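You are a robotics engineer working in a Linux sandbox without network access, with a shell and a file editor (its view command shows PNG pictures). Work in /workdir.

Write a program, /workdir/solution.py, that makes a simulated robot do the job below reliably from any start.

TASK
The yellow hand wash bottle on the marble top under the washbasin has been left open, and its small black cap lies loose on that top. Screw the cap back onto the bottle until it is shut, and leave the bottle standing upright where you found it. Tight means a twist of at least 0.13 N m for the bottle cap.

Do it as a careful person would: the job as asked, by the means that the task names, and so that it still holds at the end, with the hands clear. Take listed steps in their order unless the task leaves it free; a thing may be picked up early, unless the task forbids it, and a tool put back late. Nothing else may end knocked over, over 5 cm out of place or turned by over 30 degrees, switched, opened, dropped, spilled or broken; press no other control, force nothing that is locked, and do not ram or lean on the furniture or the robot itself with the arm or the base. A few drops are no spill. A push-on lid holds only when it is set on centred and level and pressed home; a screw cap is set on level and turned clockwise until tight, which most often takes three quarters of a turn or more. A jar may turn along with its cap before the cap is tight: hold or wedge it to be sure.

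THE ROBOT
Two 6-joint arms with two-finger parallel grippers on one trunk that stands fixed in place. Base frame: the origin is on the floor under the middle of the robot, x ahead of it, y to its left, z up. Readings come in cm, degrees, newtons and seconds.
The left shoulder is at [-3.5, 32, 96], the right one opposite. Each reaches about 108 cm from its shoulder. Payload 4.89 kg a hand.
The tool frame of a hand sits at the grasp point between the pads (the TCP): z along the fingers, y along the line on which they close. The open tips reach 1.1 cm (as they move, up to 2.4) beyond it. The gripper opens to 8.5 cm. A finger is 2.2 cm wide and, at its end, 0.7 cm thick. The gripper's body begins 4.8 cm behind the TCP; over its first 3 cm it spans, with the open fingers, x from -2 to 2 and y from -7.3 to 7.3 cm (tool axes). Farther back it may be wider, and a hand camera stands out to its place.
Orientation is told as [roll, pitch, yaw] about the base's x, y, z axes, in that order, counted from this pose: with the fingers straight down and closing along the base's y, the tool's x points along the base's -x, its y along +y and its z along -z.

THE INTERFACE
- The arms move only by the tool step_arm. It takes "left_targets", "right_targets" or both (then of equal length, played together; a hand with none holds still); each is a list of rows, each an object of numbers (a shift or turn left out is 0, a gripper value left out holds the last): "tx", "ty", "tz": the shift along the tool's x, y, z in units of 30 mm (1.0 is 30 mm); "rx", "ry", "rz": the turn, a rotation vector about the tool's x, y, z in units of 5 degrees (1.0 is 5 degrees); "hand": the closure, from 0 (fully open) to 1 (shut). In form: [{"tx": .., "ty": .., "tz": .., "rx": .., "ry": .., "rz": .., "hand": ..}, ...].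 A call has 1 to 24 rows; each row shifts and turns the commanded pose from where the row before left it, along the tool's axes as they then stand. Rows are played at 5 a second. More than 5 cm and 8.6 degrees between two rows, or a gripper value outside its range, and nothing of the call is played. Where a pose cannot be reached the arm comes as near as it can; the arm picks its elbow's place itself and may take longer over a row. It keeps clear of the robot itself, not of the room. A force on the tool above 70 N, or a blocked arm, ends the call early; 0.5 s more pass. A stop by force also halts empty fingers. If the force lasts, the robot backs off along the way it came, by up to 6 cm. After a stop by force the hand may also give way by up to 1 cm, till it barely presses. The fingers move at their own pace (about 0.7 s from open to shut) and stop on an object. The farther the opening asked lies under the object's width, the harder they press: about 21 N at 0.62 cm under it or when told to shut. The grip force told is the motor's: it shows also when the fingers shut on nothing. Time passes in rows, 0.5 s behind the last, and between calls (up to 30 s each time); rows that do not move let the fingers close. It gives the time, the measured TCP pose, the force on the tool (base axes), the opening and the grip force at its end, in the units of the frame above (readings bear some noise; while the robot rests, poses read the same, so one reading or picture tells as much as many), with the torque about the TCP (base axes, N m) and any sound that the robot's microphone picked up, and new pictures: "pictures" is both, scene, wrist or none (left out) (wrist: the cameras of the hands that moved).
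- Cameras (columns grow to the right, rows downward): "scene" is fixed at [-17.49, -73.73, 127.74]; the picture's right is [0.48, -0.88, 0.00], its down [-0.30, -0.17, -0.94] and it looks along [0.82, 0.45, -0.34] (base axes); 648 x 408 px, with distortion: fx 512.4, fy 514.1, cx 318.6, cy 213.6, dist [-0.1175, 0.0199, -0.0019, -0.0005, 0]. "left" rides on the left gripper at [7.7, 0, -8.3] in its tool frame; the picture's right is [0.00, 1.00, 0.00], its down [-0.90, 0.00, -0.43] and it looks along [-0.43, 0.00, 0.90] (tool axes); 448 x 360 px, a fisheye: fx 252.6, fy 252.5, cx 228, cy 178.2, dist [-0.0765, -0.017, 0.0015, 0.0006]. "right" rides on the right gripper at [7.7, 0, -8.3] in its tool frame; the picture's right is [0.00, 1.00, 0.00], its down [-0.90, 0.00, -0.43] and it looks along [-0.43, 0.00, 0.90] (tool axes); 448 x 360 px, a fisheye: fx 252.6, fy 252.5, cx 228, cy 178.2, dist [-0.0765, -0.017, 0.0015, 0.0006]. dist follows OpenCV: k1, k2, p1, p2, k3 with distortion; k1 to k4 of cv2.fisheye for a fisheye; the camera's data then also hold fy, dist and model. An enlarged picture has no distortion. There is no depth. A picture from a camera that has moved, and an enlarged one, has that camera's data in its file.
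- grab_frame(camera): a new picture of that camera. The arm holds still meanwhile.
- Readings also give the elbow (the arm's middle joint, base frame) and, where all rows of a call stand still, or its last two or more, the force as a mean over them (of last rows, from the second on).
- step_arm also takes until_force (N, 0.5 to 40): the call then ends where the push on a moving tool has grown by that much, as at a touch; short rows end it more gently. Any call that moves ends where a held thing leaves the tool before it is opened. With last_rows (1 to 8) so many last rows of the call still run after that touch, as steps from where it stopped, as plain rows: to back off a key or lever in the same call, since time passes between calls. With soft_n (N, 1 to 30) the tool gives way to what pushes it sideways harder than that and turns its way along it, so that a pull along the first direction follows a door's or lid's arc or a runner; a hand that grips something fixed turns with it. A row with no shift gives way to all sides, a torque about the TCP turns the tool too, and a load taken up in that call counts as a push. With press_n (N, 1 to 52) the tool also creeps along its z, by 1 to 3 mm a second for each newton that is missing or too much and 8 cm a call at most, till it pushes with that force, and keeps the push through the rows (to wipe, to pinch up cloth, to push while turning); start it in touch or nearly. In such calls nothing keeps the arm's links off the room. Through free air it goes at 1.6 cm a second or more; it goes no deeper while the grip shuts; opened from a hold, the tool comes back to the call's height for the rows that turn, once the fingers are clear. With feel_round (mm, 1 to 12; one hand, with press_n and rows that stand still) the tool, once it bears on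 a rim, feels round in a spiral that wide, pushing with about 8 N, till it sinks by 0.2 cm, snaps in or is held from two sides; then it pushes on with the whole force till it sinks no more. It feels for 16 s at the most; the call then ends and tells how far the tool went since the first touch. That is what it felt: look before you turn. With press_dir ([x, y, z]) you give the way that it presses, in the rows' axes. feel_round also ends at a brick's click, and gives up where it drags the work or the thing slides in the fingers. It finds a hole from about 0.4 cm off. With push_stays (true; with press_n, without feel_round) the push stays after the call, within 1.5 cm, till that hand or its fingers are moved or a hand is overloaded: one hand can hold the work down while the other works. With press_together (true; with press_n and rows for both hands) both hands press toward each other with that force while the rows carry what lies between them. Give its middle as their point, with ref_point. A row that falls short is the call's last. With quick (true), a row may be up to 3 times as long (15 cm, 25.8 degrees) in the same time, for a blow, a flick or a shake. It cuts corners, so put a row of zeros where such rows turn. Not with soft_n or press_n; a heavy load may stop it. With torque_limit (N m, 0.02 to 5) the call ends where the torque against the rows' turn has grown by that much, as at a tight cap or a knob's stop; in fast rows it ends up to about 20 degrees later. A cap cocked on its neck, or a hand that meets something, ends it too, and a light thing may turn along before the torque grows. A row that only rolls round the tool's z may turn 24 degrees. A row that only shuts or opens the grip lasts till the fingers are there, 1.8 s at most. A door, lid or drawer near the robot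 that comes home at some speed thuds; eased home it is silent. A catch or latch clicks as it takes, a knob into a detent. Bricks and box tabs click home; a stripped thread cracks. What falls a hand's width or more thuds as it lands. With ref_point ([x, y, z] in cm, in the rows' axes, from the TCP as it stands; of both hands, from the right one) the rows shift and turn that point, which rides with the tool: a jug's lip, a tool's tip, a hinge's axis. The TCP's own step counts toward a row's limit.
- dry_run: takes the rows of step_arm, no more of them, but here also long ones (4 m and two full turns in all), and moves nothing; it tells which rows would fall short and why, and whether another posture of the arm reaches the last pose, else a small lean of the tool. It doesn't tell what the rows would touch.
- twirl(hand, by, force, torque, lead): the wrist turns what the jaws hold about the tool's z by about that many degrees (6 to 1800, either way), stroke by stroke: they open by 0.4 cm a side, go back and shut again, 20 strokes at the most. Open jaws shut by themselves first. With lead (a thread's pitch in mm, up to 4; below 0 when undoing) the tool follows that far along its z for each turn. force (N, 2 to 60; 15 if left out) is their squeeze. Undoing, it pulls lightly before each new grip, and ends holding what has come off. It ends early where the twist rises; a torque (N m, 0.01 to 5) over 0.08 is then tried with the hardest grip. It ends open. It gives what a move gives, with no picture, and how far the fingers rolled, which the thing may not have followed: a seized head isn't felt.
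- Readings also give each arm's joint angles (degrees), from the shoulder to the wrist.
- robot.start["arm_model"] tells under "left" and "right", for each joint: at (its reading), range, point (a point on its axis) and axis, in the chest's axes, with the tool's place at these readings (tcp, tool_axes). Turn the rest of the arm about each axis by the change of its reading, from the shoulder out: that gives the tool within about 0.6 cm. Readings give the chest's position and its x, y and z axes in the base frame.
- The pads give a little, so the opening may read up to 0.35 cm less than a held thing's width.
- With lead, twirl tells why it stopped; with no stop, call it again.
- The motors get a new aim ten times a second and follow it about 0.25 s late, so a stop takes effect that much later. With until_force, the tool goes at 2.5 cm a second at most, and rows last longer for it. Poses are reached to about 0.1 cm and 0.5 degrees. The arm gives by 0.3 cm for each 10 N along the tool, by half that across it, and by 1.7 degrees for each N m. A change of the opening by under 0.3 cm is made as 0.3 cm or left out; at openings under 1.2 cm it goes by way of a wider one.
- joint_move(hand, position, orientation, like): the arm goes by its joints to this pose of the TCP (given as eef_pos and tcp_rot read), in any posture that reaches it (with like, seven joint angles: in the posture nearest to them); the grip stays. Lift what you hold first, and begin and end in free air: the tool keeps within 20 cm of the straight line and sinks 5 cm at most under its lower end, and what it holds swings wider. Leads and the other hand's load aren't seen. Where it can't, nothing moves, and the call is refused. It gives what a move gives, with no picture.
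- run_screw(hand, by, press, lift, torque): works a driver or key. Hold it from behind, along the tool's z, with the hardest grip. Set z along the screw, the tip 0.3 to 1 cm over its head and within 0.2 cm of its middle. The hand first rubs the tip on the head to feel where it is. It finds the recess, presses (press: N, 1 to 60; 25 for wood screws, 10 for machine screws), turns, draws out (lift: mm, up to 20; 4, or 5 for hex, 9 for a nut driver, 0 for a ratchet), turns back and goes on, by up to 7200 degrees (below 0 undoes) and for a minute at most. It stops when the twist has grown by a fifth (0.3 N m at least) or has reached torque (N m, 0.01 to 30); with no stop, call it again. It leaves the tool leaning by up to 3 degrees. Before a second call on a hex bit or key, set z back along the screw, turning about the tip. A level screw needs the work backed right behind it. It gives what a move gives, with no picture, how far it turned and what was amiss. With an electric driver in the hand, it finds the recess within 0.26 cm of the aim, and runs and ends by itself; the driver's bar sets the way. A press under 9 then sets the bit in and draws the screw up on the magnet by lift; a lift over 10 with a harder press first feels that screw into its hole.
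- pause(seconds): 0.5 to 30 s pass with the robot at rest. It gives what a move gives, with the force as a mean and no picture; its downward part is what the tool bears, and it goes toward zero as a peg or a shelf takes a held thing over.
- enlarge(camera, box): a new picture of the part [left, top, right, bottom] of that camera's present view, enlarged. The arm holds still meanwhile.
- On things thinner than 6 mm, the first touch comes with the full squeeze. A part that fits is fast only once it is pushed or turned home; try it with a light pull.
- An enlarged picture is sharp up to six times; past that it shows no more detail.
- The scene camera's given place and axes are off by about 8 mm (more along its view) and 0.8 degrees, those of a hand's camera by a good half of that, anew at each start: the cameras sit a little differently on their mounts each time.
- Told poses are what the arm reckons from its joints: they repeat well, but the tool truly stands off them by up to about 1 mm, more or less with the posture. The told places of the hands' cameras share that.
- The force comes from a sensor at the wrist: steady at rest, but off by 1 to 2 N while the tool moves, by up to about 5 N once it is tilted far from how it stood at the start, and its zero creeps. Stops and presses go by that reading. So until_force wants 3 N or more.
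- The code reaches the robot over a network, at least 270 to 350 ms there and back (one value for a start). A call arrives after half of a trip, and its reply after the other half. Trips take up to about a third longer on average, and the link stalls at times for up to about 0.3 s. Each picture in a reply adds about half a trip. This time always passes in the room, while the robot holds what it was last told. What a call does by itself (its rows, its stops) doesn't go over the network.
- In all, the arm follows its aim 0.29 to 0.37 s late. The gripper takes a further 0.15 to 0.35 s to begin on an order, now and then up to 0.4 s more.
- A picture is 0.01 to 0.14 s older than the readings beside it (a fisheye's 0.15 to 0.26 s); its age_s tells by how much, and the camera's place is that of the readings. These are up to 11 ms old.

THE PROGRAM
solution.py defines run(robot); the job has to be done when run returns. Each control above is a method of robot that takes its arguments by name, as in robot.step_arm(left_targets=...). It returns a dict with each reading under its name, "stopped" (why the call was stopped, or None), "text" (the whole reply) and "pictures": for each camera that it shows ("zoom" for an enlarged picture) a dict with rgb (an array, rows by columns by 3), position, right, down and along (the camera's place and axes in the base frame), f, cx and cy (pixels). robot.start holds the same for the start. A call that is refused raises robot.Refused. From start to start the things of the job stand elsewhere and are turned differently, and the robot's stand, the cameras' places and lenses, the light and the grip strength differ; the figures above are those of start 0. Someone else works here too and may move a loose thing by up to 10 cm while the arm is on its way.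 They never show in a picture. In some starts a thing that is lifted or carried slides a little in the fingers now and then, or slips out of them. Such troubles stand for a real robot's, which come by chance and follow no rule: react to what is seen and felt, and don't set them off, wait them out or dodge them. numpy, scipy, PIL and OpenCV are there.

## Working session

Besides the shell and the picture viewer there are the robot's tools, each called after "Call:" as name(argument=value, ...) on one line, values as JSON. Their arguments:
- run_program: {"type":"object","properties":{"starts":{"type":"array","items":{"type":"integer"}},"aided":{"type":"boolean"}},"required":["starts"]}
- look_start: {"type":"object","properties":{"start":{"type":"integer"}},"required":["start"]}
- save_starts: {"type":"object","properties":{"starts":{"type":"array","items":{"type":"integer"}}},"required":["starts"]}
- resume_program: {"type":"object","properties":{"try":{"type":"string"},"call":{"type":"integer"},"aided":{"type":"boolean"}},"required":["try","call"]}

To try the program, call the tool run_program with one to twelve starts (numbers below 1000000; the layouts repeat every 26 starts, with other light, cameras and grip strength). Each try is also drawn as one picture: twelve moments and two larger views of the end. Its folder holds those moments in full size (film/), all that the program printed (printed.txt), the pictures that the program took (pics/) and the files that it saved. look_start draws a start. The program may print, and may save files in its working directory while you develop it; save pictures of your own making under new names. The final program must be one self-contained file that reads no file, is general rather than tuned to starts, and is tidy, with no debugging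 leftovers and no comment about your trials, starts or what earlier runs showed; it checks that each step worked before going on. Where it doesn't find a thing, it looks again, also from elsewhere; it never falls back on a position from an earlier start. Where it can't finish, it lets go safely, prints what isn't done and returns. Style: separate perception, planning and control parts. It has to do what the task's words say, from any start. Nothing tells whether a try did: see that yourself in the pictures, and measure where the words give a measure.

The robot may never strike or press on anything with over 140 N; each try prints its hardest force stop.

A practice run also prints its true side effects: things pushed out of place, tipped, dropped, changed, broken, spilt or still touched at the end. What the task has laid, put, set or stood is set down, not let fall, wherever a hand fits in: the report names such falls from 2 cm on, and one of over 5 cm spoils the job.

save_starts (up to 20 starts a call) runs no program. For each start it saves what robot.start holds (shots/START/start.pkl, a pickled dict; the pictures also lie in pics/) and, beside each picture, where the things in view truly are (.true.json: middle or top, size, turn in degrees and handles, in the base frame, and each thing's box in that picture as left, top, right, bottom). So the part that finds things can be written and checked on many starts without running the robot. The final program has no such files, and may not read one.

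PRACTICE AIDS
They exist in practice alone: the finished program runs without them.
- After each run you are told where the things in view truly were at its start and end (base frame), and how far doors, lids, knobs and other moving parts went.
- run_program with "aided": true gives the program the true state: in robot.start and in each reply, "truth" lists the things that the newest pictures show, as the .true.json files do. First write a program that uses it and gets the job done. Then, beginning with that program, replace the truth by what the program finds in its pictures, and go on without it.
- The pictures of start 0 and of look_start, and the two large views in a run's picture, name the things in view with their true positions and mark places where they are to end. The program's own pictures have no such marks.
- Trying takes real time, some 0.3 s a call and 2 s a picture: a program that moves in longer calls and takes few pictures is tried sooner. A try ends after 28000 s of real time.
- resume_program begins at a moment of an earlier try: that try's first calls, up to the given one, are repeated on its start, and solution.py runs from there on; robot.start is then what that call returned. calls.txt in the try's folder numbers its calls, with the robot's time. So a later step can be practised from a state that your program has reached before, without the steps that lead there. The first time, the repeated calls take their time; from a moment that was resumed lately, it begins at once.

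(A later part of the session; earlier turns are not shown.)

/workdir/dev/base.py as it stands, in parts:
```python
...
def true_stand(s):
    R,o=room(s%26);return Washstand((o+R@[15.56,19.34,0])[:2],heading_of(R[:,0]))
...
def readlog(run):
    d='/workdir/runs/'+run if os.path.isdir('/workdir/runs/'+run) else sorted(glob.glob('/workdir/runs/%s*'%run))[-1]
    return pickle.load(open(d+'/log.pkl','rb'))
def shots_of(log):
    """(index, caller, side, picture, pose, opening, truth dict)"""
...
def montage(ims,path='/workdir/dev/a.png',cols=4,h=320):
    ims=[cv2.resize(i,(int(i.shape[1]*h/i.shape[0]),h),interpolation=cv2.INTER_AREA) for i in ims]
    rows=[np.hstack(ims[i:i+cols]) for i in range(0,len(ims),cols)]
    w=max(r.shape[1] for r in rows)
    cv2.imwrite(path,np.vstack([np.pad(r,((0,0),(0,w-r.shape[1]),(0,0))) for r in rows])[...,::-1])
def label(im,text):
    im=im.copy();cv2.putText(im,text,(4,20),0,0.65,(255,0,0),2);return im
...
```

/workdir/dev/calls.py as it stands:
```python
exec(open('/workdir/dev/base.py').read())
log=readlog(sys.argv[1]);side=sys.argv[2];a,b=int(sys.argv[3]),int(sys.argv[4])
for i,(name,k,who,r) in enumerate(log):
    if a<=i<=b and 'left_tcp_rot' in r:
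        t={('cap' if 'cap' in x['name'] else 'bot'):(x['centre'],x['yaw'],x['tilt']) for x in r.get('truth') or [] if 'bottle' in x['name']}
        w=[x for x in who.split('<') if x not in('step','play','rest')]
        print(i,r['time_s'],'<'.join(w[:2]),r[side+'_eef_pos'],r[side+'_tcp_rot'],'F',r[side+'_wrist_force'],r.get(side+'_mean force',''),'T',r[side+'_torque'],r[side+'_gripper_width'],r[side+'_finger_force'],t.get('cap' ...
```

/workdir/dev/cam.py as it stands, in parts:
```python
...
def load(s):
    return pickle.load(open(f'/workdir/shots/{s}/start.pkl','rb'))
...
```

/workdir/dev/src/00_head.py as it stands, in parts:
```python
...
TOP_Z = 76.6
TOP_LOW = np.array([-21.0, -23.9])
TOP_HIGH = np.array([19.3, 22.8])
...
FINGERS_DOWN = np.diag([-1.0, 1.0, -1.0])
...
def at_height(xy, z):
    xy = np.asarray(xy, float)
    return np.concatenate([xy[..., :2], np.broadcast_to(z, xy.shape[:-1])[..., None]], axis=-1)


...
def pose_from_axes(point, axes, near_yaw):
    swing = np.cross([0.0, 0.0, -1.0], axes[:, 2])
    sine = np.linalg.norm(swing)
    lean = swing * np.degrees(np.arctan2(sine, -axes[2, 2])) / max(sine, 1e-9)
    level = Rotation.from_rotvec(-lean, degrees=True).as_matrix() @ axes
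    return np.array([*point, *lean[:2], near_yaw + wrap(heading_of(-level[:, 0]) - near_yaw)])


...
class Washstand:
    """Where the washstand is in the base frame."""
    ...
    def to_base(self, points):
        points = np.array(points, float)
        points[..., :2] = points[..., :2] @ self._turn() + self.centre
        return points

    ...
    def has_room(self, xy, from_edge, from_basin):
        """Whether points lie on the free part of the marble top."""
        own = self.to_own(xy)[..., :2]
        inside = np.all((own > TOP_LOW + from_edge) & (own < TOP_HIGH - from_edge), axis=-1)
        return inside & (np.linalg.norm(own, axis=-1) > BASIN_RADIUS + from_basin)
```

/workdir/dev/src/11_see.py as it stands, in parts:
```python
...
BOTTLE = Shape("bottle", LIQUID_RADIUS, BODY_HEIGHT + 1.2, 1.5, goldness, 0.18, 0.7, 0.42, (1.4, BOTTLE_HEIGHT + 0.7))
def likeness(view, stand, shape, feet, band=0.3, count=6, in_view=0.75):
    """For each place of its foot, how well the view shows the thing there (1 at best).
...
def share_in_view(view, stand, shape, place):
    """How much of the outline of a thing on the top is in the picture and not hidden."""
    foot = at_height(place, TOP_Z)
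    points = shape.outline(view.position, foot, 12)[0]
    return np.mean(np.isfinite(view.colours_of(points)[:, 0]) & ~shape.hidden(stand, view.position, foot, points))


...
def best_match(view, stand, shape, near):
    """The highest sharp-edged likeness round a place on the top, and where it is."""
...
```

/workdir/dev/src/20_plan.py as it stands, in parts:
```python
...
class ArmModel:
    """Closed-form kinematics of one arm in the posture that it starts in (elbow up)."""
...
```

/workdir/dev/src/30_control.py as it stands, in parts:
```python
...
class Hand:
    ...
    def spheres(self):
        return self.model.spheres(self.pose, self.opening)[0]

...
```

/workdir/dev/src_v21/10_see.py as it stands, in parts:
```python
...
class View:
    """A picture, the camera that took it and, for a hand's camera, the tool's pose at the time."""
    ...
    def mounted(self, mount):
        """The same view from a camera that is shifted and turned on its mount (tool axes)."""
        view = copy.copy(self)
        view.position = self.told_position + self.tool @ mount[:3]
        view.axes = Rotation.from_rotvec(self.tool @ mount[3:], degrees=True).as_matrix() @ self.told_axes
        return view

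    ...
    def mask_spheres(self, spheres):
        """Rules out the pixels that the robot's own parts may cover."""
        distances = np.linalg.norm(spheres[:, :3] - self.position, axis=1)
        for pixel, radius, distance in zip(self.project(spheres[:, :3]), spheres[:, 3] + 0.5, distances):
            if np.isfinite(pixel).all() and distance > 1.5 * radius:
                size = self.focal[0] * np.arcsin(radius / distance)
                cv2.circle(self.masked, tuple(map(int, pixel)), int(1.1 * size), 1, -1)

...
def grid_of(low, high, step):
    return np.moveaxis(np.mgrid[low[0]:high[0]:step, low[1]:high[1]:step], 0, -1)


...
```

Call:
run_program(starts=[4,53,64,34], aided=true)

```text
start 4: the program ran to its end; ended at 463 s after 200 calls; force stops 0; side effects: none; picture: runs/024_start4/film.png
truly, at the start (base frame, cm): hand wash bottle middle [70.2, -1.4, 85.0], turned -113.0 degrees; temperature knob middle [87.0, 27.3, 112.2], turned to 0.0 degrees (shut -45.0, open 45.0); tap lever middle [86.0, 27.3, 107.1], turned to 0.0 degrees (shut 0.0, open 48.0); bottle cap middle [55.0, 0.0, 77.3], turned 0.0 degrees
truly, at the end (base frame, cm): hand wash bottle middle [70.2, -1.3, 85.0], turned -118.0 degrees; bar of soap middle [53.0, -62.0, 79.0], turned -90.0 degrees; soap dish middle [53.0, -62.0, 77.8], turned -90.0 degrees; tap lever middle [86.0, 27.3, 107.1], turned to 0.0 degrees (shut 0.0, open 48.0); basin plug middle [66.0, -58.0, 78.1], turned 0.0 degrees
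truly, parts that move: temperature knob turns from -45 (shut) to 45 (open) degrees: 0 at the start, 0 to 0 on the way, 0 at the end; tap lever turns from 0 (shut) to 48 (open) degrees: 0 at the start, 0 to 0 on the way, 0 at the end; soap pump slides from 0 (shut) to 13 (open) mm: -0 at the start, -0 to -0 on the way, -0 at the end; vanity drawer slides from 0 (shut) to 300 (open) mm: 0 at the start, 0 to 0 on the way, 0 at the end
  0 plan_work left [  2.4 -20.8] [ -0.  -20.9]
      TRUTH 1 6.5 tle [70.2, -1.4, 85.0] -113.0 0
      TRUTH 1 6.5 cap [55.0, 0.0, 77.3] 0.0 0
  5 glance ['bottle', 'cap'] [70.213 -2.096] [54.818 -0.711]
  15 fit_mount cap [54.98 -0.03] mount [-0.64 -0.07  0.41 -0.19 -0.09 -0.05] 0.009
  18 plan_work left [  0.1 -20.7] [  0.1 -20.7]
  30 fit_mount cap [54.96 -0.03] mount [-0.7  -0.15  0.43 -0.16  0.01 -0.87] 0.012
  44 measure_bottle [70.156 -1.425] [70.2 -1.4]
  56 measure_held_cap [0.09 0.01 2.63] z -15.27
TOSS to [-17.1 -20.9]
      INHAND 64 140.5 cap [ 0.27 -0.04  2.43  9.  ] ['travel', 'lower_cap']
  68 shift_cap lean 45.0 45.0 yaw -2.0
  74 examine_cap (array([52.93 , -1.776]), array([-0.5  ,  0.866,  0.   ])) true [53.  -1.8 77.8 90. ]
TOSS to [-16.4 -14.9]
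      INHAND 79 175.1 cap [ 0.66 -0.    2.22 18.  ] ['travel', 'lower_cap']
  83 shift_cap lean 30.0 60.0 yaw 20.0
  90 examine_cap (array([53.757,  4.47 ]), array([-0., -0., -1.])) true [ 53.8   4.4  77.3 180. ]
Setback: tossed.
  100 examine_cap (array([53.744,  4.482]), array([-0., -0., -1.])) true [ 53.8   4.4  77.3 180. ]
      INHAND 106 233.8 cap [ 0.57 -0.02  2.36  9.  ] ['travel', 'lower_cap']
  111 shift_cap lean 60.0 30.0 yaw -3.0
  117 examine_cap (array([54.403,  0.543]), array([-0.766,  0.643,  0.   ])) true [54.4  0.5 77.8 90. ]
      INHAND 122 269.9 cap [-0.45  0.03  2.47  0.3 ] ['travel', 'lower_cap']
      TRUTH 125 275.2 cap [54.3, 0.3, 77.3] 20.0 0
  126 shift_cap lean 45.0 45.0 yaw -4.0
  132 examine_cap (array([54.195,  0.268]), array([0., 0., 1.])) true [54.3  0.3 77.3  0. ]
  146 measure_bottle [70.124 -1.427] [70.2 -1.4]
  158 measure_held_cap [-0.06 -0.02  2.6 ] z -15.28
  164 measure_held_cap [-0.06  0.02  2.59] z 1.14
  174 measure_held_cap [-0.06  0.03  2.58] z -0.82
      STOP 185 the twist at the wrist rose to the torque asked for
  191 final_twist 0.22 turned 342 grips 34.6 34.0
The bottle is shut and stands at its place.
calls 201 time 462.9

start 53: the program ran to its end; ended at 501 s after 234 calls; force stops 0; side effects: none; picture: runs/024_start53/film.png
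truly, at the start (base frame, cm): hand wash bottle middle [76.3, 4.5, 85.0], turned 117.0 degrees; tap lever middle [91.0, 32.3, 107.1], turned to 0.0 degrees (shut 0.0, open 48.0); temperature knob middle [92.0, 32.3, 112.2], turned to 0.0 degrees (shut -45.0, open 45.0)
truly, at the end (base frame, cm): hand wash bottle middle [76.2, 4.5, 85.0], turned 111.0 degrees; bar of soap middle [58.0, -57.0, 79.0], turned -90.0 degrees; soap dish middle [58.0, -57.0, 77.8], turned -90.0 degrees; basin plug middle [71.0, -53.0, 78.1], turned 0.0 degrees
truly, parts that move: tap lever turns from 0 (shut) to 48 (open) degrees: 0 at the start, 0 to 0 on the way, 0 at the end; temperature knob turns from -45 (shut) to 45 (open) degrees: 0 at the start, 0 to 0 on the way, 0 at the end; vanity drawer slides from 0 (shut) to 300 (open) mm: 0 at the start, 0 to 0 on the way, 0 at the end; soap pump slides from 0 (shut) to 13 (open) mm: -0 at the start, -0 to -0 on the way, -0 at the end
  0 plan_work left [  1.5 -19.8] [  1.5 -19.8]
      TRUTH 1 6.6 tle [76.3, 4.5, 85.0] 117.0 0
      TRUTH 3 12.7 cap [60.0, 5.0, 77.3] 0.0 0
  15 fit_mount cap [59.88  5.01] mount [-0.26  0.1   0.13 -0.21 -0.08 -0.02] 0.008
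  31 fit_mount cap [59.9   5.01] mount [-0.29  0.46  0.17  0.35 -0.04  0.63] 0.02
  45 measure_bottle [76.23   4.518] [76.3  4.5]
  57 measure_held_cap [0.08 0.   2.76] z -15.33
TOSS to [-13.5 -21.7]
      INHAND 65 142.5 cap [-0.47 -0.03  2.56  8.9 ] ['travel', 'lower_cap']
      TRUTH 68 148.1 cap [61.7, 2.5, 77.8] 51.0 90
  69 shift_cap lean 45.0 45.0 yaw -1.0
  75 examine_cap (array([61.575,  2.515]), array([-0.766,  0.643,  0.   ])) true [61.7  2.5 77.8 90. ]
TOSS to [-14.7 -15.2]
      INHAND 80 177.1 cap [ 0.44  0.01  2.31 18.  ] ['travel', 'lower_cap']
  84 shift_cap lean 30.0 60.0 yaw 21.0
  90 examine_cap (array([60.311,  9.077]), array([-0., -0., -1.])) true [ 60.4   9.1  77.3 180. ]
Setback: tossed.
  100 examine_cap (array([60.365,  9.122]), array([-0., -0., -1.])) true [ 60.4   9.1  77.3 180. ]
      INHAND 105 226.8 cap [0.25 0.05 2.52 9.  ] ['travel', 'lower_cap']
      TRUTH 108 232.2 cap [58.8, 5.1, 77.8] 50.0 90
  109 shift_cap lean 45.0 45.0 yaw -34.0
  115 examine_cap (array([58.687,  5.144]), array([-0.766,  0.643,  0.   ])) true [58.8  5.1 77.8 90. ]
      INHAND 120 261.0 cap [-0.46  0.    2.32  0.1 ] ['travel', 'lower_cap']
      TRUTH 123 266.4 cap [59.2, 5.3, 77.3] 10.0 0
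  124 shift_cap lean 45.0 45.0 yaw 2.0
  130 examine_cap (array([59.104,  5.311]), array([0., 0., 1.])) true [59.2  5.3 77.3  0. ]
  144 measure_bottle [76.248  4.517] [76.3  4.5]
  156 measure_held_cap [ 0.04 -0.02  2.73] z -15.29
  162 measure_held_cap [ 0.05 -0.02  2.68] z 1.09
  174 measure_held_cap [0.03 0.02 2.68] z -0.03
  182 measure_held_cap [ 0.05 -0.01  2.68] z -0.01
  193 measure_held_cap [0.07 0.02 2.7 ] z -0.04
  200 measure_held_cap [ 0.05 -0.01  2.71] z -0.03
  206 measure_held_cap [ 0.05 -0.02  2.69] z -0.86
      TRUTH 207 409.1 tle [76.3, 4.3, 85.0] 117.0 0
      TRUTH 207 409.1 cap [76.3, 4.3, 93.3] 28.0 0
      TRUTH 218 466.2 tle [76.2, 4.5, 85.0] 111.0 0
      TRUTH 218 466.2 cap [76.2, 4.5, 93.0] 27.0 0
      STOP 218 the twist at the wrist rose to the torque asked for
  224 final_twist 0.22 turned 339 grips 40.5 40.0
The bottle is shut and stands at its place.
calls 235 time 501.1

start 64: the program ran to its end; ended at 434 s after 201 calls; force stops 0; side effects: none; picture: runs/024_start64/film.png
truly, at the start (base frame, cm): hand wash bottle middle [70.8, 24.4, 85.0], turned -94.0 degrees; bottle cap middle [55.0, 25.0, 77.3], turned 0.0 degrees; tap lever middle [86.0, 52.3, 107.1], turned to 0.0 degrees (shut 0.0, open 48.0); temperature knob middle [87.0, 52.3, 112.2], turned to 0.0 degrees (shut -45.0, open 45.0)
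truly, at the end (base frame, cm): hand wash bottle middle [70.7, 23.8, 85.0], turned -99.0 degrees; bar of soap middle [53.0, -37.0, 79.0], turned -90.0 degrees; bottle cap middle [70.7, 23.8, 93.0], turned 15.0 degrees; soap dish middle [53.0, -37.0, 77.8], turned -90.0 degrees; soap pump middle [78.8, -37.0, 91.9], slid to -0.0 (shut 0.0, open 1.3); open tin of marble wax middle [62.5, -42.5, 78.1], turned -90.0 degrees; basin plug middle [66.0, -33.0, 78.1], turned 0.0 degrees; rinsing beaker middle [65.0, -53.0, 81.0], turned 0.0 degrees
truly, parts that move: tap lever turns from 0 (shut) to 48 (open) degrees: 0 at the start, 0 to 0 on the way, 0 at the end; temperature knob turns from -45 (shut) to 45 (open) degrees: 0 at the start, 0 to 0 on the way, 0 at the end; soap pump slides from 0 (shut) to 13 (open) mm: -0 at the start, -0 to -0 on the way, -0 at the end; vanity drawer slides from 0 (shut) to 300 (open) mm: 0 at the start, 0 to 0 on the way, 0 at the end
  0 plan_work left [  1.5 -18.9] [  1.5 -18.9]
      TRUTH 1 6.7 tle [70.8, 24.4, 85.0] -94.0 0
      TRUTH 1 6.7 cap [55.0, 25.0, 77.3] 0.0 0
  15 fit_mount cap [55.04 24.98] mount [-0.09 -0.05 -0.04  0.04 -0.04  0.02] 0.002
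  18 glance ['cap', 'bottle'] [71.166 24.754] [55.194 24.918]
  31 fit_mount cap [55.05 24.98] mount [-0.25 -0.23 -0.08 -0.32  0.29  0.01] 0.016
  43 measure_bottle [70.785 24.347] [70.8 24.4]
  55 measure_held_cap [-0.12  0.02  2.65] z -15.34
TOSS to [-12.5 -16.6]
  67 shift_cap lean 15.0 15.0 yaw 3.0
  73 examine_cap (array([57.847, 27.785]), array([0., 0., 1.])) true [57.8 27.8 77.3  0. ]
Setback: tossed.
  83 examine_cap (array([57.826, 27.762]), array([0., 0., 1.])) true [57.8 27.8 77.3  0. ]
  83 plan_work None [  0.605 -19.933] [-12.576 -16.634]
  92 shift_cap lean 15.0 15.0 yaw -3.0
  98 examine_cap (array([54.299, 25.608]), array([0., 0., 1.])) true [54.3 25.7 77.3  0. ]
  98 plan_work left [  0.6 -19.9] [  0.6 -19.9]
  110 measure_bottle [70.797 24.343] [70.8 24.4]
  122 measure_held_cap [-0.16 -0.04  2.68] z -15.37
  128 measure_held_cap [-0.15 -0.02  2.69] z 0.96
  140 measure_held_cap [-0.17 -0.02  2.65] z -0.82
      STOP 161 the twist at the wrist rose to the torque asked for
  167 final_twist 0.23 turned 343 grips 29.8 29.6
Setback: the bottle is no longer where it was.
The bottle is shut and stands at its place.
calls 202 time 433.5

start 34: the program ran to its end; ended at 361 s after 156 calls; force stops 0; side effects: none; picture: runs/024_start34/film.png
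truly, at the start (base frame, cm): hand wash bottle middle [79.1, -1.3, 85.0], turned 36.0 degrees; bottle cap middle [65.0, 0.0, 77.3], turned 0.0 degrees
truly, at the end (base frame, cm): hand wash bottle middle [79.2, -1.4, 85.0], turned 29.0 degrees; bar of soap middle [63.0, -62.0, 79.0], turned -90.0 degrees; soap dish middle [63.0, -62.0, 77.8], turned -90.0 degrees
truly, parts that move: tap lever turns from 0 (shut) to 48 (open) degrees: 0 at the start, 0 to 0 on the way, 0 at the end; temperature knob turns from -45 (shut) to 45 (open) degrees: 0 at the start, 0 to 0 on the way, 0 at the end; vanity drawer slides from 0 (shut) to 300 (open) mm: 0 at the start, 0 to 0 on the way, 0 at the end
  0 plan_work left [  1.9 -19.4] [  1.9 -19.4]
      TRUTH 1 6.2 tle [79.1, -1.3, 85.0] 36.0 0
      TRUTH 3 13.0 cap [65.0, 0.0, 77.3] 0.0 0
  15 fit_mount cap [65.04  0.02] mount [-0.06  0.2   0.5  -0.06  0.07 -0.07] 0.005
  30 fit_mount cap [65.05  0.02] mount [-0.05  0.15  0.5  -0.14  0.05 -0.2 ] 0.01
  44 measure_bottle [79.167 -1.29 ] [79.1 -1.3]
  56 measure_held_cap [-0.04  0.    2.66] z -15.26
TOSS to [-18.  -14.3]
  68 shift_cap lean 15.0 15.0 yaw 3.0
  74 examine_cap (array([62.388,  5.346]), array([0., 0., 1.])) true [62.4  5.3 77.3  0. ]
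Setback: tossed.
  84 examine_cap (array([62.398,  5.346]), array([0., 0., 1.])) true [62.4  5.3 77.3  0. ]
  98 measure_bottle [79.159 -1.289] [79.1 -1.3]
  110 measure_held_cap [-0.05 -0.    2.71] z -15.31
  116 measure_held_cap [-0.05  0.01  2.71] z 1.03
  128 measure_held_cap [-0.05 -0.01  2.71] z -0.83
      TRUTH 129 267.9 tle [79.0, -1.2, 85.0] 36.0 0
      TRUTH 140 324.7 tle [79.2, -1.4, 85.0] 29.0 0
      TRUTH 140 324.7 cap [79.1, -1.4, 93.0] 18.0 0
      STOP 140 the twist at the wrist rose to the torque asked for
  146 final_twist 0.23 turned 367 grips 21.2 21.7
The bottle is shut and stands at its place.
calls 157 time 360.6
```

```bash
cd /workdir; python dev/calls.py 024_start64 left 168 202 | cut -c1-230; cat dev/pics.py; python dev/pics.py 024_start64 168 202
```

```text
168 356.7 set_opening<screw_home [66.65, 23.21, 94.9] [-0.1, 0.3, -42.7] F [-0.1, -0.3, 0.6] [-0.03, -0.48, 0.62] T [0.05, -0.03, 0.0] 3.84 0.1 ([66.6, 23.3, 93.0], 15.0, 0) ([66.6, 23.2, 85.0], -99.0, 0) 
169 358.3 set_opening<back_off [66.65, 23.21, 94.9] [-0.1, 0.3, -42.7] F [0.0, -0.5, 0.5] [-0.07, -0.39, 0.57] T [0.07, -0.01, 0.0] 3.84 0.0 ([66.6, 23.2, 93.0], 14.0, 0) ([66.6, 23.2, 85.0], -99.0, 0) 
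170 360.6 move<back_off [66.65, 23.21, 94.9] [-0.1, 0.3, -42.7] F [0.1, -0.2, 0.4]  T [0.02, 0.0, 0.0] 3.84 0.0 ([66.6, 23.2, 93.0], 14.0, 0) ([66.6, 23.2, 85.0], -99.0, 0) 
171 362.1 move<back_off [66.65, 23.22, 97.93] [-0.1, 0.3, -42.7] F [0.3, -0.8, 0.0]  T [0.12, 0.04, -0.01] 3.84 0.1 ([66.6, 23.2, 93.0], 14.0, 0) ([66.6, 23.2, 85.0], -99.0, 0) 
172 370.6 move<travel [66.65, 23.21, 97.91] [-0.1, 0.3, -42.7] F [0.1, -0.7, 0.0]  T [0.09, -0.01, -0.01] 3.84 0.0 ([66.6, 23.2, 93.0], 14.0, 0) ([66.6, 23.2, 85.0], -99.0, 0) 
173 371.9 move<travel [66.65, 23.22, 97.9] [-0.1, 0.3, -42.7] F [0.4, -0.5, 0.0]  T [0.06, 0.02, -0.01] 3.84 0.0 ([66.6, 23.2, 93.0], 14.0, 0) ([66.6, 23.2, 85.0], -99.0, 0) 
174 376.4 move<travel [66.6, 23.39, 100.12] [-0.2, 0.1, 79.2] F [0.3, -0.2, 0.4]  T [0.03, 0.0, -0.03] 3.84 0.1 ([66.6, 23.2, 93.0], 14.0, 0) ([66.6, 23.2, 85.0], -99.0, 0) 
175 377.8 picture<look_at [66.6, 23.44, 100.11] [-0.2, 0.2, 79.3] F [0.5, -0.2, 0.7] [0.36, -0.26, 0.39] T [0.01, 0.04, -0.01] 3.84 0.0 ([66.6, 23.2, 93.0], 14.0, 0) ([66.6, 23.2, 85.0], -99.0, 0) 
177 384.3 move<travel [66.66, 23.17, 98.14] [-0.2, 0.0, -84.9] F [-0.1, -0.5, 1.0]  T [0.07, -0.05, 0.01] 3.84 0.1 ([66.6, 23.2, 93.0], 14.0, 0) ([66.6, 23.2, 85.0], -99.0, 0) 
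178 385.6 picture<check_bottle [66.66, 23.17, 98.15] [-0.2, 0.0, -84.8] F [0.0, -0.4, 0.9] [-0.08, -0.56, 1.01] T [0.06, -0.02, 0.0] 3.84 0.1 ([66.6, 23.2, 93.0], 14.0, 0) ([66.6, 23.2, 85.0], -99.0, 0) 
180 390.1 move<travel [56.32, 21.49, 108.06] [-0.1, -15.0, -0.3] F [0.0, -0.4, 0.5]  T [0.07, 0.0, 0.0] 3.84 0.1 ([66.6, 23.2, 93.0], 14.0, 0) ([66.6, 23.2, 85.0], -99.0, 0) 
181 391.5 picture<search [56.34, 21.48, 108.06] [0.0, -15.0, -0.3] F [0.1, -0.3, 0.4] [0.16, -0.47, 0.39] T [0.05, 0.01, -0.01] 3.84 0.0 ([66.6, 23.2, 93.0], 14.0, 0) ([66.6, 23.2, 85.0], -99.0, 0) 
183 396.1 move<travel [66.71, 23.3, 100.15] [0.1, 0.0, 79.8] F [-0.1, -0.4, 0.5]  T [0.05, -0.04, 0.0] 3.84 0.2 ([66.6, 23.2, 93.0], 14.0, 0) ([66.6, 23.2, 85.0], -99.0, 0) 
184 397.4 picture<look_at [66.69, 23.3, 100.16] [0.0, 0.0, 79.8] F [0.1, -0.6, 0.2] [0.01, -0.42, 0.5] T [0.06, -0.02, -0.01] 3.84 0.1 ([66.6, 23.2, 93.0], 14.0, 0) ([66.6, 23.2, 85.0], -99.0, 0) 
186 404.0 move<travel [66.69, 23.27, 98.2] [0.0, 0.0, -85.1] F [0.2, -0.6, 0.1]  T [0.08, -0.01, 0.0] 3.84 0.1 ([66.6, 23.2, 93.0], 14.0, 0) ([66.6, 23.2, 85.0], -99.0, 0) 
187 405.4 picture<check_bottle [66.69, 23.27, 98.21] [0.0, 0.0, -85.1] F [0.1, -0.8, 0.8] [0.09, -0.8, 0.44] T [0.11, -0.03, 0.0] 3.84 0.0 ([66.6, 23.2, 93.0], 14.0, 0) ([66.6, 23.2, 85.0], -99.0, 0) 
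189 408.8 feel<carry_bottle [66.71, 23.29, 94.24] [0.0, 0.0, -85.1] F [0.4, -0.2, 1.2]  T [0.02, 0.02, 0.0] 3.84 0.0 ([66.6, 23.2, 93.0], 14.0, 0) ([66.6, 23.2, 85.0], -99.0, 0) 
190 410.4 set_opening<grip [66.7, 23.29, 94.26] [0.0, 0.0, -85.1] F [0.1, -0.2, 0.8] [0.0, -0.3, 0.9] T [0.0, 0.02, 0.01] 2.39 29.7 ([66.7, 23.2, 93.0], 14.0, 0) ([66.7, 23.2, 85.0], -99.0, 0) 
191 411.8 move<haul [66.68, 23.29, 95.06] [0.0, 0.0, -85.1] F [0.3, -0.2, -1.6]  T [0.01, 0.01, -0.01] 2.39 30.1 ([66.7, 23.3, 93.8], 15.0, 0) ([66.6, 23.3, 85.8], -99.0, 0) 
192 413.3 move<haul [68.09, 23.49, 95.07] [0.0, 0.0, -85.1] F [0.2, -0.4, -2.3]  T [0.05, 0.0, -0.01] 2.39 29.9 ([68.1, 23.5, 93.8], 15.0, 0) ([68.0, 23.4, 85.8], -99.0, 0) 
193 415.2 move<haul [70.8, 23.5, 95.07] [-0.1, 0.0, -85.1] F [0.1, -0.1, -2.1]  T [0.01, -0.01, -0.01] 2.39 30.3 ([70.8, 23.5, 93.8], 15.0, 0) ([70.7, 23.5, 85.8], -99.0, 0) 
194 416.4 move<haul [70.77, 23.9, 95.07] [0.0, 0.0, -85.1] F [0.1, -0.5, -2.2]  T [0.07, -0.01, -0.01] 2.39 29.6 ([70.8, 23.9, 93.8], 15.0, 0) ([70.7, 23.9, 85.8], -99.0, 0) 
195 418.7 feel<haul [70.83, 23.89, 94.27] [0.0, 0.0, -85.1] F [0.0, 0.2, -1.8]  T [-0.03, -0.04, 0.0] 2.39 29.5 ([70.8, 23.9, 93.0], 15.0, 0) ([70.8, 23.9, 85.0], -99.0, 0) stopped in row 7 (left hand): 
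196 420.3 set_opening<back_off [70.83, 23.89, 94.29] [0.0, 0.0, -85.1] F [0.5, -0.2, 0.6] [0.09, -0.08, -0.03] T [0.03, 0.04, -0.01] 3.81 0.0 ([70.7, 23.8, 93.0], 15.0, 0) ([70.7, 23.8, 85.0], -99.0, 0) 
197 422.1 move<back_off [70.77, 23.89, 98.31] [0.0, 0.0, -85.1] F [0.1, -0.5, 0.4]  T [0.06, -0.01, -0.02] 3.81 0.0 ([70.7, 23.8, 93.0], 15.0, 0) ([70.7, 23.8, 85.0], -99.0, 0) 
198 428.1 move<travel [70.82, 23.88, 100.19] [-0.1, -0.2, 90.8] F [0.3, -0.3, 0.4]  T [0.04, 0.01, -0.02] 3.81 0.1 ([70.7, 23.8, 93.0], 15.0, 0) ([70.7, 23.8, 85.0], -99.0, 0) 
199 429.4 picture<look_at [70.82, 23.88, 100.19] [-0.1, -0.2, 90.8] F [0.2, -0.4, 0.2] [0.21, -0.3, 0.29] T [0.05, 0.01, -0.01] 3.81 0.2 ([70.7, 23.8, 93.0], 15.0, 0) ([70.7, 23.8, 85.0], -99.0, 0) 
201 433.5 move<travel [45.98, 41.98, 113.09] [-0.3, -0.2, 0.1] F [0.6, -0.5, 0.6]  T [0.07, 0.06, -0.02] 3.81 0.1 ([70.7, 23.8, 93.0], 15.0, 0) ([70.7, 23.8, 85.0], -99.0, 0) 
exec(open('/workdir/dev/base.py').read())
S=shots_of(readlog(sys.argv[1]))
a,b=(int(sys.argv[2]),int(sys.argv[3])) if len(sys.argv)>2 else (0,10**6)
S=[s for s in S if a<=s['i']<=b][:20]
montage([label(s['p']['rgb'],'%d %s'%(s['i'],s['who'].split('<')[2][:14])) for s in S],cols=5 if len(S)>12 else 4,h=270 if len(S)>12 else 320)
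```

View /workdir/dev/a.png

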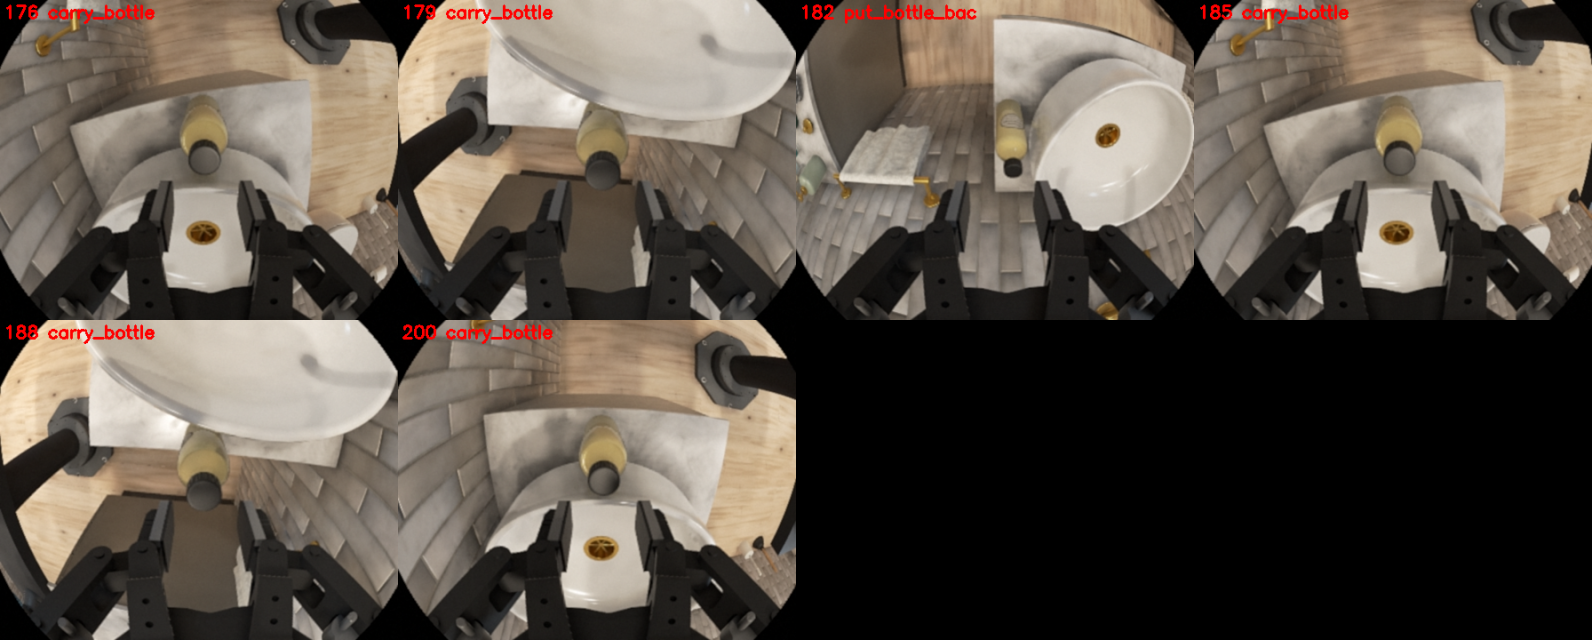

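```bash
cd /workdir; cat > dev/collect.py <<'E'
exec(open('/workdir/dev/base.py').read())
def collect(pattern, want, name='grab_frame'):
    """pictures with masks, mounts, stand and truth"""
    items=[]
    for run in sorted(glob.glob('/workdir/runs/'+pattern)):
        nm=os.path.basename(run)
        if not os.path.exists(run+'/log.pkl'): continue
        log=readlog(nm); st=true_stand(int(nm.split('start')[1]))
        arms={s:ArmModel(log[0][3],s) for s in ('left','right')}
        mounts=[(int(l.split()[0]),np.array(l.split('mount [')[1].split(']')[0].split(),float)) for l in open(run+'/printed.txt') if 'fit_mount' in l]
        for s in shots_of(log):
            if s['name']==name and want(s['who']) and 'bottle' in s['truth']:
                r=next(x[3] for x in log[s['i']::-1] if 'left_tcp_rot' in x[3]); sp=[]
                for side in arms:
                    ax=Rotation.from_euler('xyz',r[side+'_tcp_rot'],degrees=True).as_matrix()@FINGERS_DOWN
                    sp.append(arms[side].spheres(pose_from_axes(r[side+'_eef_pos'],ax,0.),r[side+'_gripper_width'])[0])
                m=([np.zeros(6)]+[m for i,m in mounts if i<s['i']])[-1]
                items.append(dict(run=nm,i=s['i'],who=s['who'],truth=s['truth'],p=s['p'],pose=s['pose'],sp=np.vstack(sp),c=st.centre,yaw=st.yaw,mount=m))
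    return items
def view_of(it):
    v=View(it['p'],it['pose']).mounted(it['mount']); v.mask_spheres(it['sp']); return v,Washstand(it['c'],it['yaw'])
E
cat > dev/q.py <<'E'
exec(open('/workdir/dev/collect.py').read())
items=collect('02*',lambda w:'check_bottle' in w); pickle.dump(items,open('/workdir/dev/checks.pkl','wb'))
R=[]
for it in items:
    v,st=view_of(it); b=np.array(it['truth']['bottle']['centre'][:2])
    sc,pl=best_match(v,st,BOTTLE,b); sh=share_in_view(v,st,BOTTLE,b)
    R.append((sc/min(1,max(sh,.01)/0.3),sh,np.linalg.norm(pl-b),it))
R.sort(key=lambda r:r[0])
for r in R[:24]: print(np.array(r[:3]),r[3]['run'],r[3]['i'],r[3]['who'].split('<')[2])
print(len(R),np.sort([r[2] for r in R])[-10:])
montage([label(r[3]['p']['rgb'],'%.2f %.2f %.1f'%r[:3]) for r in R[:12]],cols=4,h=320)
E
python dev/q.py
```

```text
[0.43 0.62 0.4 ] 024_start64 188 carry_bottle
[0.44 0.56 0.14] 023_start54 37 carry_bottle
[0.48 0.62 1.97] 024_start64 179 carry_bottle
[0.54 0.88 0.09] 022_start32 93 set_cap_on
[0.55 0.88 0.13] 020_start6 215 set_cap_on
[0.56 0.46 0.14] 020_start2 118 carry_bottle
[0.56 0.88 0.13] 020_start6 56 set_cap_on
[0.58 0.56 0.14] 022_start28 148 carry_bottle
[0.6  0.88 0.06] 021_start9 78 set_cap_on
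[0.6  0.81 0.23] 024_start64 126 set_cap_on
[0.6  0.88 0.19] 021_start9 26 carry_bottle
[0.61 0.88 0.14] 021_start9 121 carry_bottle
[0.61 0.83 0.14] 021_start1 61 set_cap_on
[0.62 0.88 0.1 ] 021_start11 57 set_cap_on
[0.63 0.52 0.18] 021_start12 104 carry_bottle
[0.65 0.88 0.18] 021_start0 76 set_cap_on
[0.67 0.88 0.06] 020_start6 276 carry_bottle
[0.67 0.27 0.13] 022_start28 24 carry_bottle
[0.68 0.88 0.14] 021_start4 590 set_cap_on
[0.68 0.88 0.1 ] 024_start4 162 set_cap_on
[0.69 0.88 0.14] 021_start4 908 set_cap_on
[0.69 0.88 0.14] 021_start4 91 set_cap_on
[0.69 0.85 0.14] 021_start4 451 set_cap_on
[0.69 0.88 0.09] 022_start32 150 carry_bottle
53 [0.19 0.19 0.23 0.23 0.26 0.26 0.29 0.29 0.4  1.97]
```

View /workdir/dev/a.png

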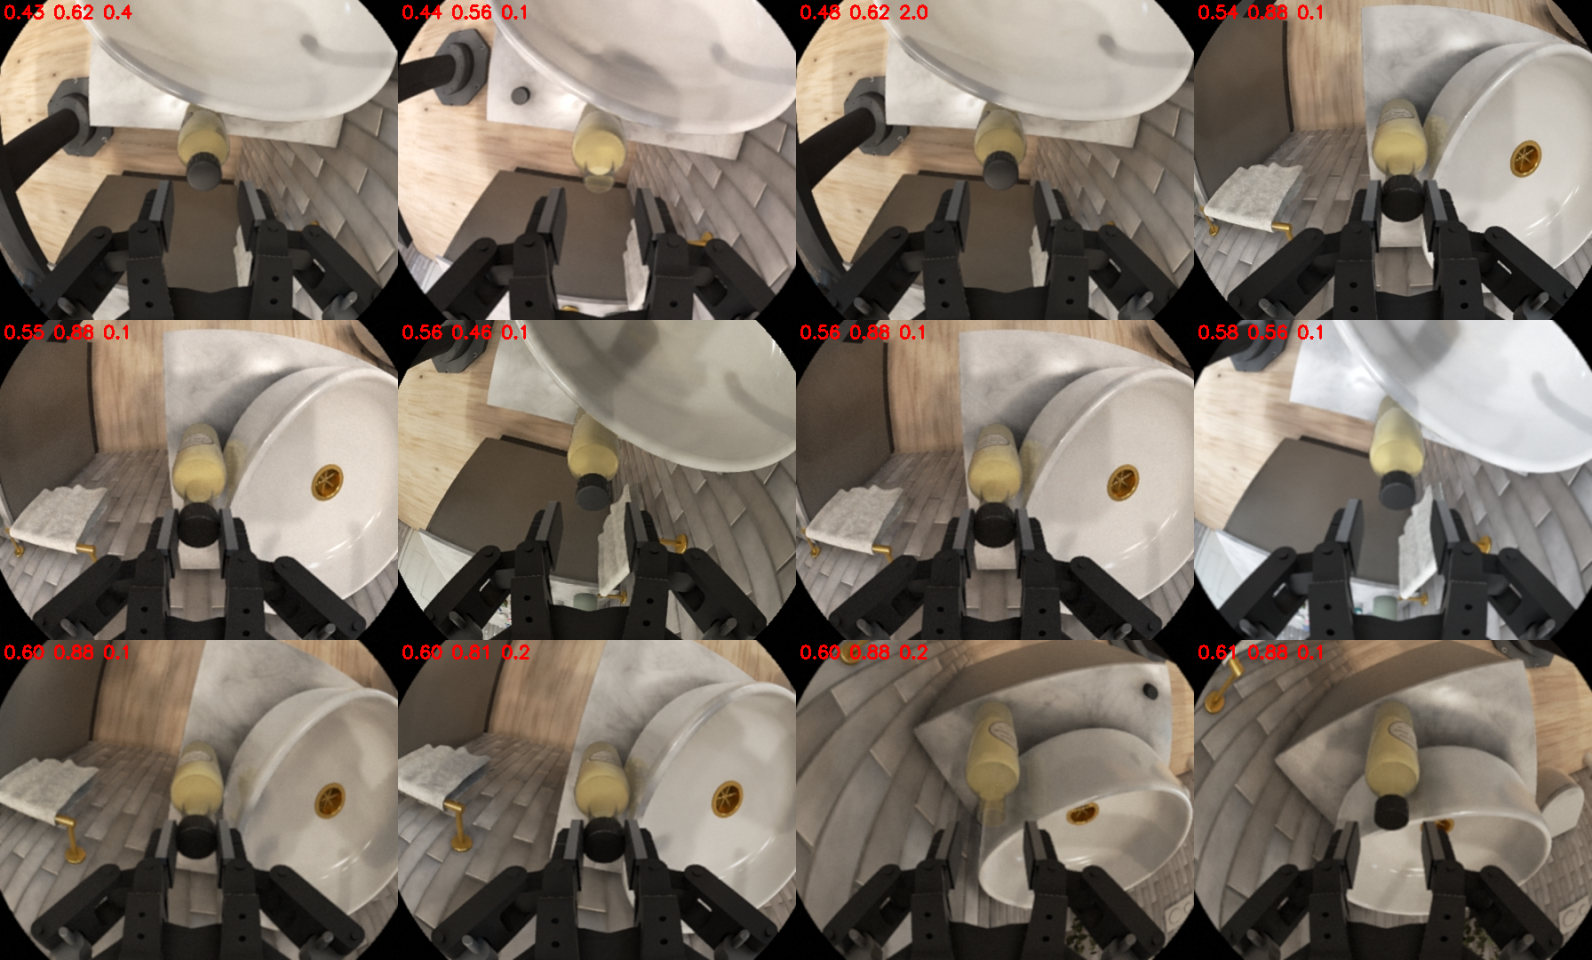

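```bash
cd /workdir; cat > dev/q.py <<'E'
exec(open('/workdir/dev/collect.py').read())
import dataclasses
from multiprocessing import Pool
checks=pickle.load(open('/workdir/dev/checks.pkl','rb'))
if not os.path.exists('dev/looks.pkl'): pickle.dump(collect('02*',lambda w:'look_at' in w or 'search' in w),open('dev/looks.pkl','wb'))
looks=pickle.load(open('dev/looks.pkl','rb'))[::3]
K=(0,0.5,1,1.5)
def f(it):
    v,st=view_of(it); b=np.array(it['truth']['bottle']['centre'][:2]); out=[]
    if not st.has_room(b,0,0): return np.full((len(K),3),np.nan)
    for k in K:
        S=dataclasses.replace(BOTTLE,feature=lambda c:(1+k)*c[...,1]-c[...,2]-k*c[...,0])
        sc,pl=best_match(v,st,S,b); sh=share_in_view(v,st,S,b)
        g=st.to_base(grid_of(TOP_LOW,TOP_HIGH,0.4)); g=g[st.has_room(g,1.5,1.5)&(np.linalg.norm(g-b,axis=-1)>5)&(np.linalg.norm(g-b,axis=-1)<16)]
        neg=likeness(v,st,S,at_height(g,TOP_Z),0.1,12,0.3).max()
        out.append((sc/min(1,max(sh,.01)/0.3),np.linalg.norm(pl-b),neg))
    return out
for nm,items in (('checks',checks),('looks',looks)):
    R=np.array(Pool(2).map(f,items)); R=R[np.isfinite(R[:,0,0])]; print(nm,len(R))
    for j,k in enumerate(K): print(k,'score',np.sort(R[:,j,0])[:6],'err',np.sort(R[:,j,1])[-6:],R[:,j,1].mean().round(3),'neg',np.sort(R[:,j,2])[-6:])
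E
time python dev/q.py
```

```text
checks 53
0 score [0.43 0.44 0.48 0.54 0.55 0.56] err [0.26 0.26 0.29 0.29 0.4  1.97] 0.176 neg [0.29 0.31 0.31 0.39 0.46 0.46]
0.5 score [0.44 0.46 0.47 0.48 0.48 0.5 ] err [0.23 0.23 0.26 0.26 0.35 0.78] 0.142 neg [0.27 0.28 0.28 0.35 0.42 0.44]
1 score [0.4  0.41 0.44 0.45 0.47 0.47] err [0.23 0.26 0.31 0.39 1.34 2.58] 0.205 neg [0.25 0.26 0.26 0.31 0.37 0.39]
1.5 score [0.35 0.36 0.36 0.37 0.37 0.38] err [0.41 0.41 0.52 2.58 2.68 2.83] 0.305 neg [0.27 0.27 0.29 0.31 0.32 0.33]
looks 83
0 score [0.48 0.48 0.5  0.54 0.54 0.55] err [0.55 0.55 0.55 0.58 0.84 0.84] 0.197 neg [0.32 0.32 0.33 0.34 0.34 0.42]
0.5 score [0.43 0.44 0.45 0.48 0.49 0.5 ] err [0.55 0.56 0.58 0.59 0.78 0.84] 0.202 neg [0.29 0.3  0.3  0.31 0.31 0.39]
1 score [0.38 0.39 0.39 0.41 0.42 0.43] err [0.55 0.58 0.58 0.64 0.78 0.84] 0.209 neg [0.27 0.27 0.28 0.28 0.29 0.36]
1.5 score [0.31 0.33 0.33 0.34 0.34 0.34] err [0.64 0.67 0.78 0.86 2.24 3.37] 0.291 neg [0.25 0.25 0.26 0.26 0.27 0.34]
real	0m45.895s
user	1m22.600s
sys	0m1.124s
```

```bash
cd /workdir; cat > dev/q.py <<'E'
exec(open('/workdir/dev/collect.py').read())
import dataclasses
from multiprocessing import Pool
checks=pickle.load(open('/workdir/dev/checks.pkl','rb'))
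looks=pickle.load(open('dev/looks.pkl','rb'))[::2]
K=[(k,c,band) for k,c in ((0,0.18),(0.5,0.18),(0.5,0.1),(0,0.1)) for band in (0.1,0.2,0.3)]
def f(it):
    v,st=view_of(it); b=np.array(it['truth']['bottle']['centre'][:2]); out=[]
    if not st.has_room(b,0,0): return np.full((len(K),3),np.nan)
    sh=share_in_view(v,st,BOTTLE,b)
    g=st.to_base(grid_of(TOP_LOW,TOP_HIGH,0.4)); g=g[st.has_room(g,1.5,1.5)&(np.linalg.norm(g-b,axis=-1)>5)&(np.linalg.norm(g-b,axis=-1)<16)]
    near=b+grid_of([-3,-3],[3,3],0.13).reshape(-1,2)
    for k,c,band in K:
        S=dataclasses.replace(BOTTLE,contrast=c,feature=lambda c:(1+k)*c[...,1]-c[...,2]-k*c[...,0])
        s=likeness(v,st,S,at_height(near,TOP_Z),band,12,0.3); pl=near[s>s.max()-0.01].mean(0)
        neg=likeness(v,st,S,at_height(g,TOP_Z),band,12,0.3).max()
        out.append((s.max()/min(1,max(sh,.01)/0.3),np.linalg.norm(pl-b),neg))
    return out
for nm,items in (('checks',checks),('looks',looks)):
    R=np.array(Pool(2).map(f,items)); ok=np.isfinite(R[:,0,0]); R=R[ok]; print(nm,len(R))
    for j,k in enumerate(K): print(k,'score',np.sort(R[:,j,0])[:4],'err',np.sort(R[:,j,1])[-4:],R[:,j,1].mean().round(3),'neg',np.sort(R[:,j,2])[-4:])
its=[x for x,o in zip(items,ok) if o]
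montage([label(its[i]['p']['rgb'],'%.2f'%R[i,0,0]) for i in np.argsort(R[:,0,0])[:8]])
E
time python dev/q.py
```

```text
checks 53
(0, 0.18, 0.1) score [0.43 0.43 0.48 0.55] err [0.29 0.3  0.39 1.98] 0.172 neg [0.31 0.39 0.46 0.46]
(0, 0.18, 0.2) score [0.7  0.7  0.7  0.71] err [0.67 0.83 1.56 2.65] 0.282 neg [0.45 0.55 0.6  0.66]
(0, 0.18, 0.3) score [0.8  0.81 0.83 0.83] err [3.01 3.11 3.15 4.05] 1.045 neg [0.59 0.59 0.71 0.77]
(0.5, 0.18, 0.1) score [0.44 0.46 0.47 0.48] err [0.25 0.26 0.29 1.36] 0.147 neg [0.28 0.35 0.42 0.44]
(0.5, 0.18, 0.2) score [0.65 0.66 0.68 0.7 ] err [2.6  2.65 2.71 2.71] 0.39 neg [0.43 0.55 0.59 0.61]
(0.5, 0.18, 0.3) score [0.78 0.79 0.8  0.8 ] err [3.   3.01 3.15 3.15] 1.32 neg [0.59 0.6  0.7  0.76]
(0.5, 0.1, 0.1) score [0.72 0.74 0.77 0.77] err [0.23 0.26 0.27 2.59] 0.165 neg [0.42 0.51 0.53 0.58]
(0.5, 0.1, 0.2) score [0.88 0.9  0.9  0.9 ] err [2.44 2.55 2.59 2.62] 0.392 neg [0.56 0.59 0.62 0.78]
(0.5, 0.1, 0.3) score [0.91 0.94 0.95 0.95] err [3.05 3.05 3.15 4.05] 1.155 neg [0.66 0.69 0.76 0.82]
(0, 0.1, 0.1) score [0.74 0.76 0.76 0.79] err [0.27 0.28 0.28 1.36] 0.154 neg [0.44 0.51 0.56 0.58]
(0, 0.1, 0.2) score [0.9  0.9  0.92 0.93] err [0.83 2.42 2.44 2.59] 0.338 neg [0.58 0.59 0.62 0.79]
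(0, 0.1, 0.3) score [0.91 0.96 0.97 0.97] err [3.05 3.05 3.17 4.05] 1.045 neg [0.66 0.68 0.77 0.82]
looks 124
(0, 0.18, 0.1) score [0.48 0.48 0.48 0.48] err [0.57 0.58 0.64 3.  ] 0.194 neg [0.34 0.36 0.37 0.38]
(0, 0.18, 0.2) score [0.75 0.75 0.75 0.75] err [0.78 0.93 2.4  2.49] 0.287 neg [0.57 0.58 0.6  0.61]
(0, 0.18, 0.3) score [0.79 0.84 0.84 0.84] err [2.73 2.81 2.97 2.98] 0.649 neg [0.65 0.66 0.69 0.7 ]
(0.5, 0.18, 0.1) score [0.43 0.43 0.43 0.44] err [0.59 0.6  0.64 3.  ] 0.196 neg [0.31 0.35 0.35 0.37]
(0.5, 0.18, 0.2) score [0.68 0.69 0.69 0.69] err [1.47 2.49 2.59 2.98] 0.33 neg [0.54 0.57 0.58 0.59]
(0.5, 0.18, 0.3) score [0.73 0.77 0.77 0.77] err [2.89 2.98 2.98 3.04] 0.812 neg [0.63 0.63 0.68 0.69]
(0.5, 0.1, 0.1) score [0.68 0.7  0.71 0.71] err [0.55 0.55 0.57 0.73] 0.174 neg [0.5  0.5  0.52 0.53]
(0.5, 0.1, 0.2) score [0.85 0.9  0.9  0.91] err [0.74 0.93 1.3  1.32] 0.241 neg [0.62 0.63 0.7  0.7 ]
(0.5, 0.1, 0.3) score [0.92 0.93 0.94 0.94] err [0.84 0.92 0.98 2.91] 0.313 neg [0.74 0.74 0.74 0.75]
(0, 0.1, 0.1) score [0.74 0.77 0.77 0.77] err [0.55 0.55 0.59 0.69] 0.178 neg [0.51 0.52 0.53 0.54]
(0, 0.1, 0.2) score [0.85 0.92 0.93 0.94] err [0.63 0.71 0.72 0.95] 0.213 neg [0.64 0.64 0.71 0.71]
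(0, 0.1, 0.3) score [0.94 0.94 0.95 0.95] err [0.75 0.82 0.98 2.89] 0.28 neg [0.74 0.74 0.74 0.75]
real	2m33.349s
user	4m40.580s
sys	0m16.527s
```

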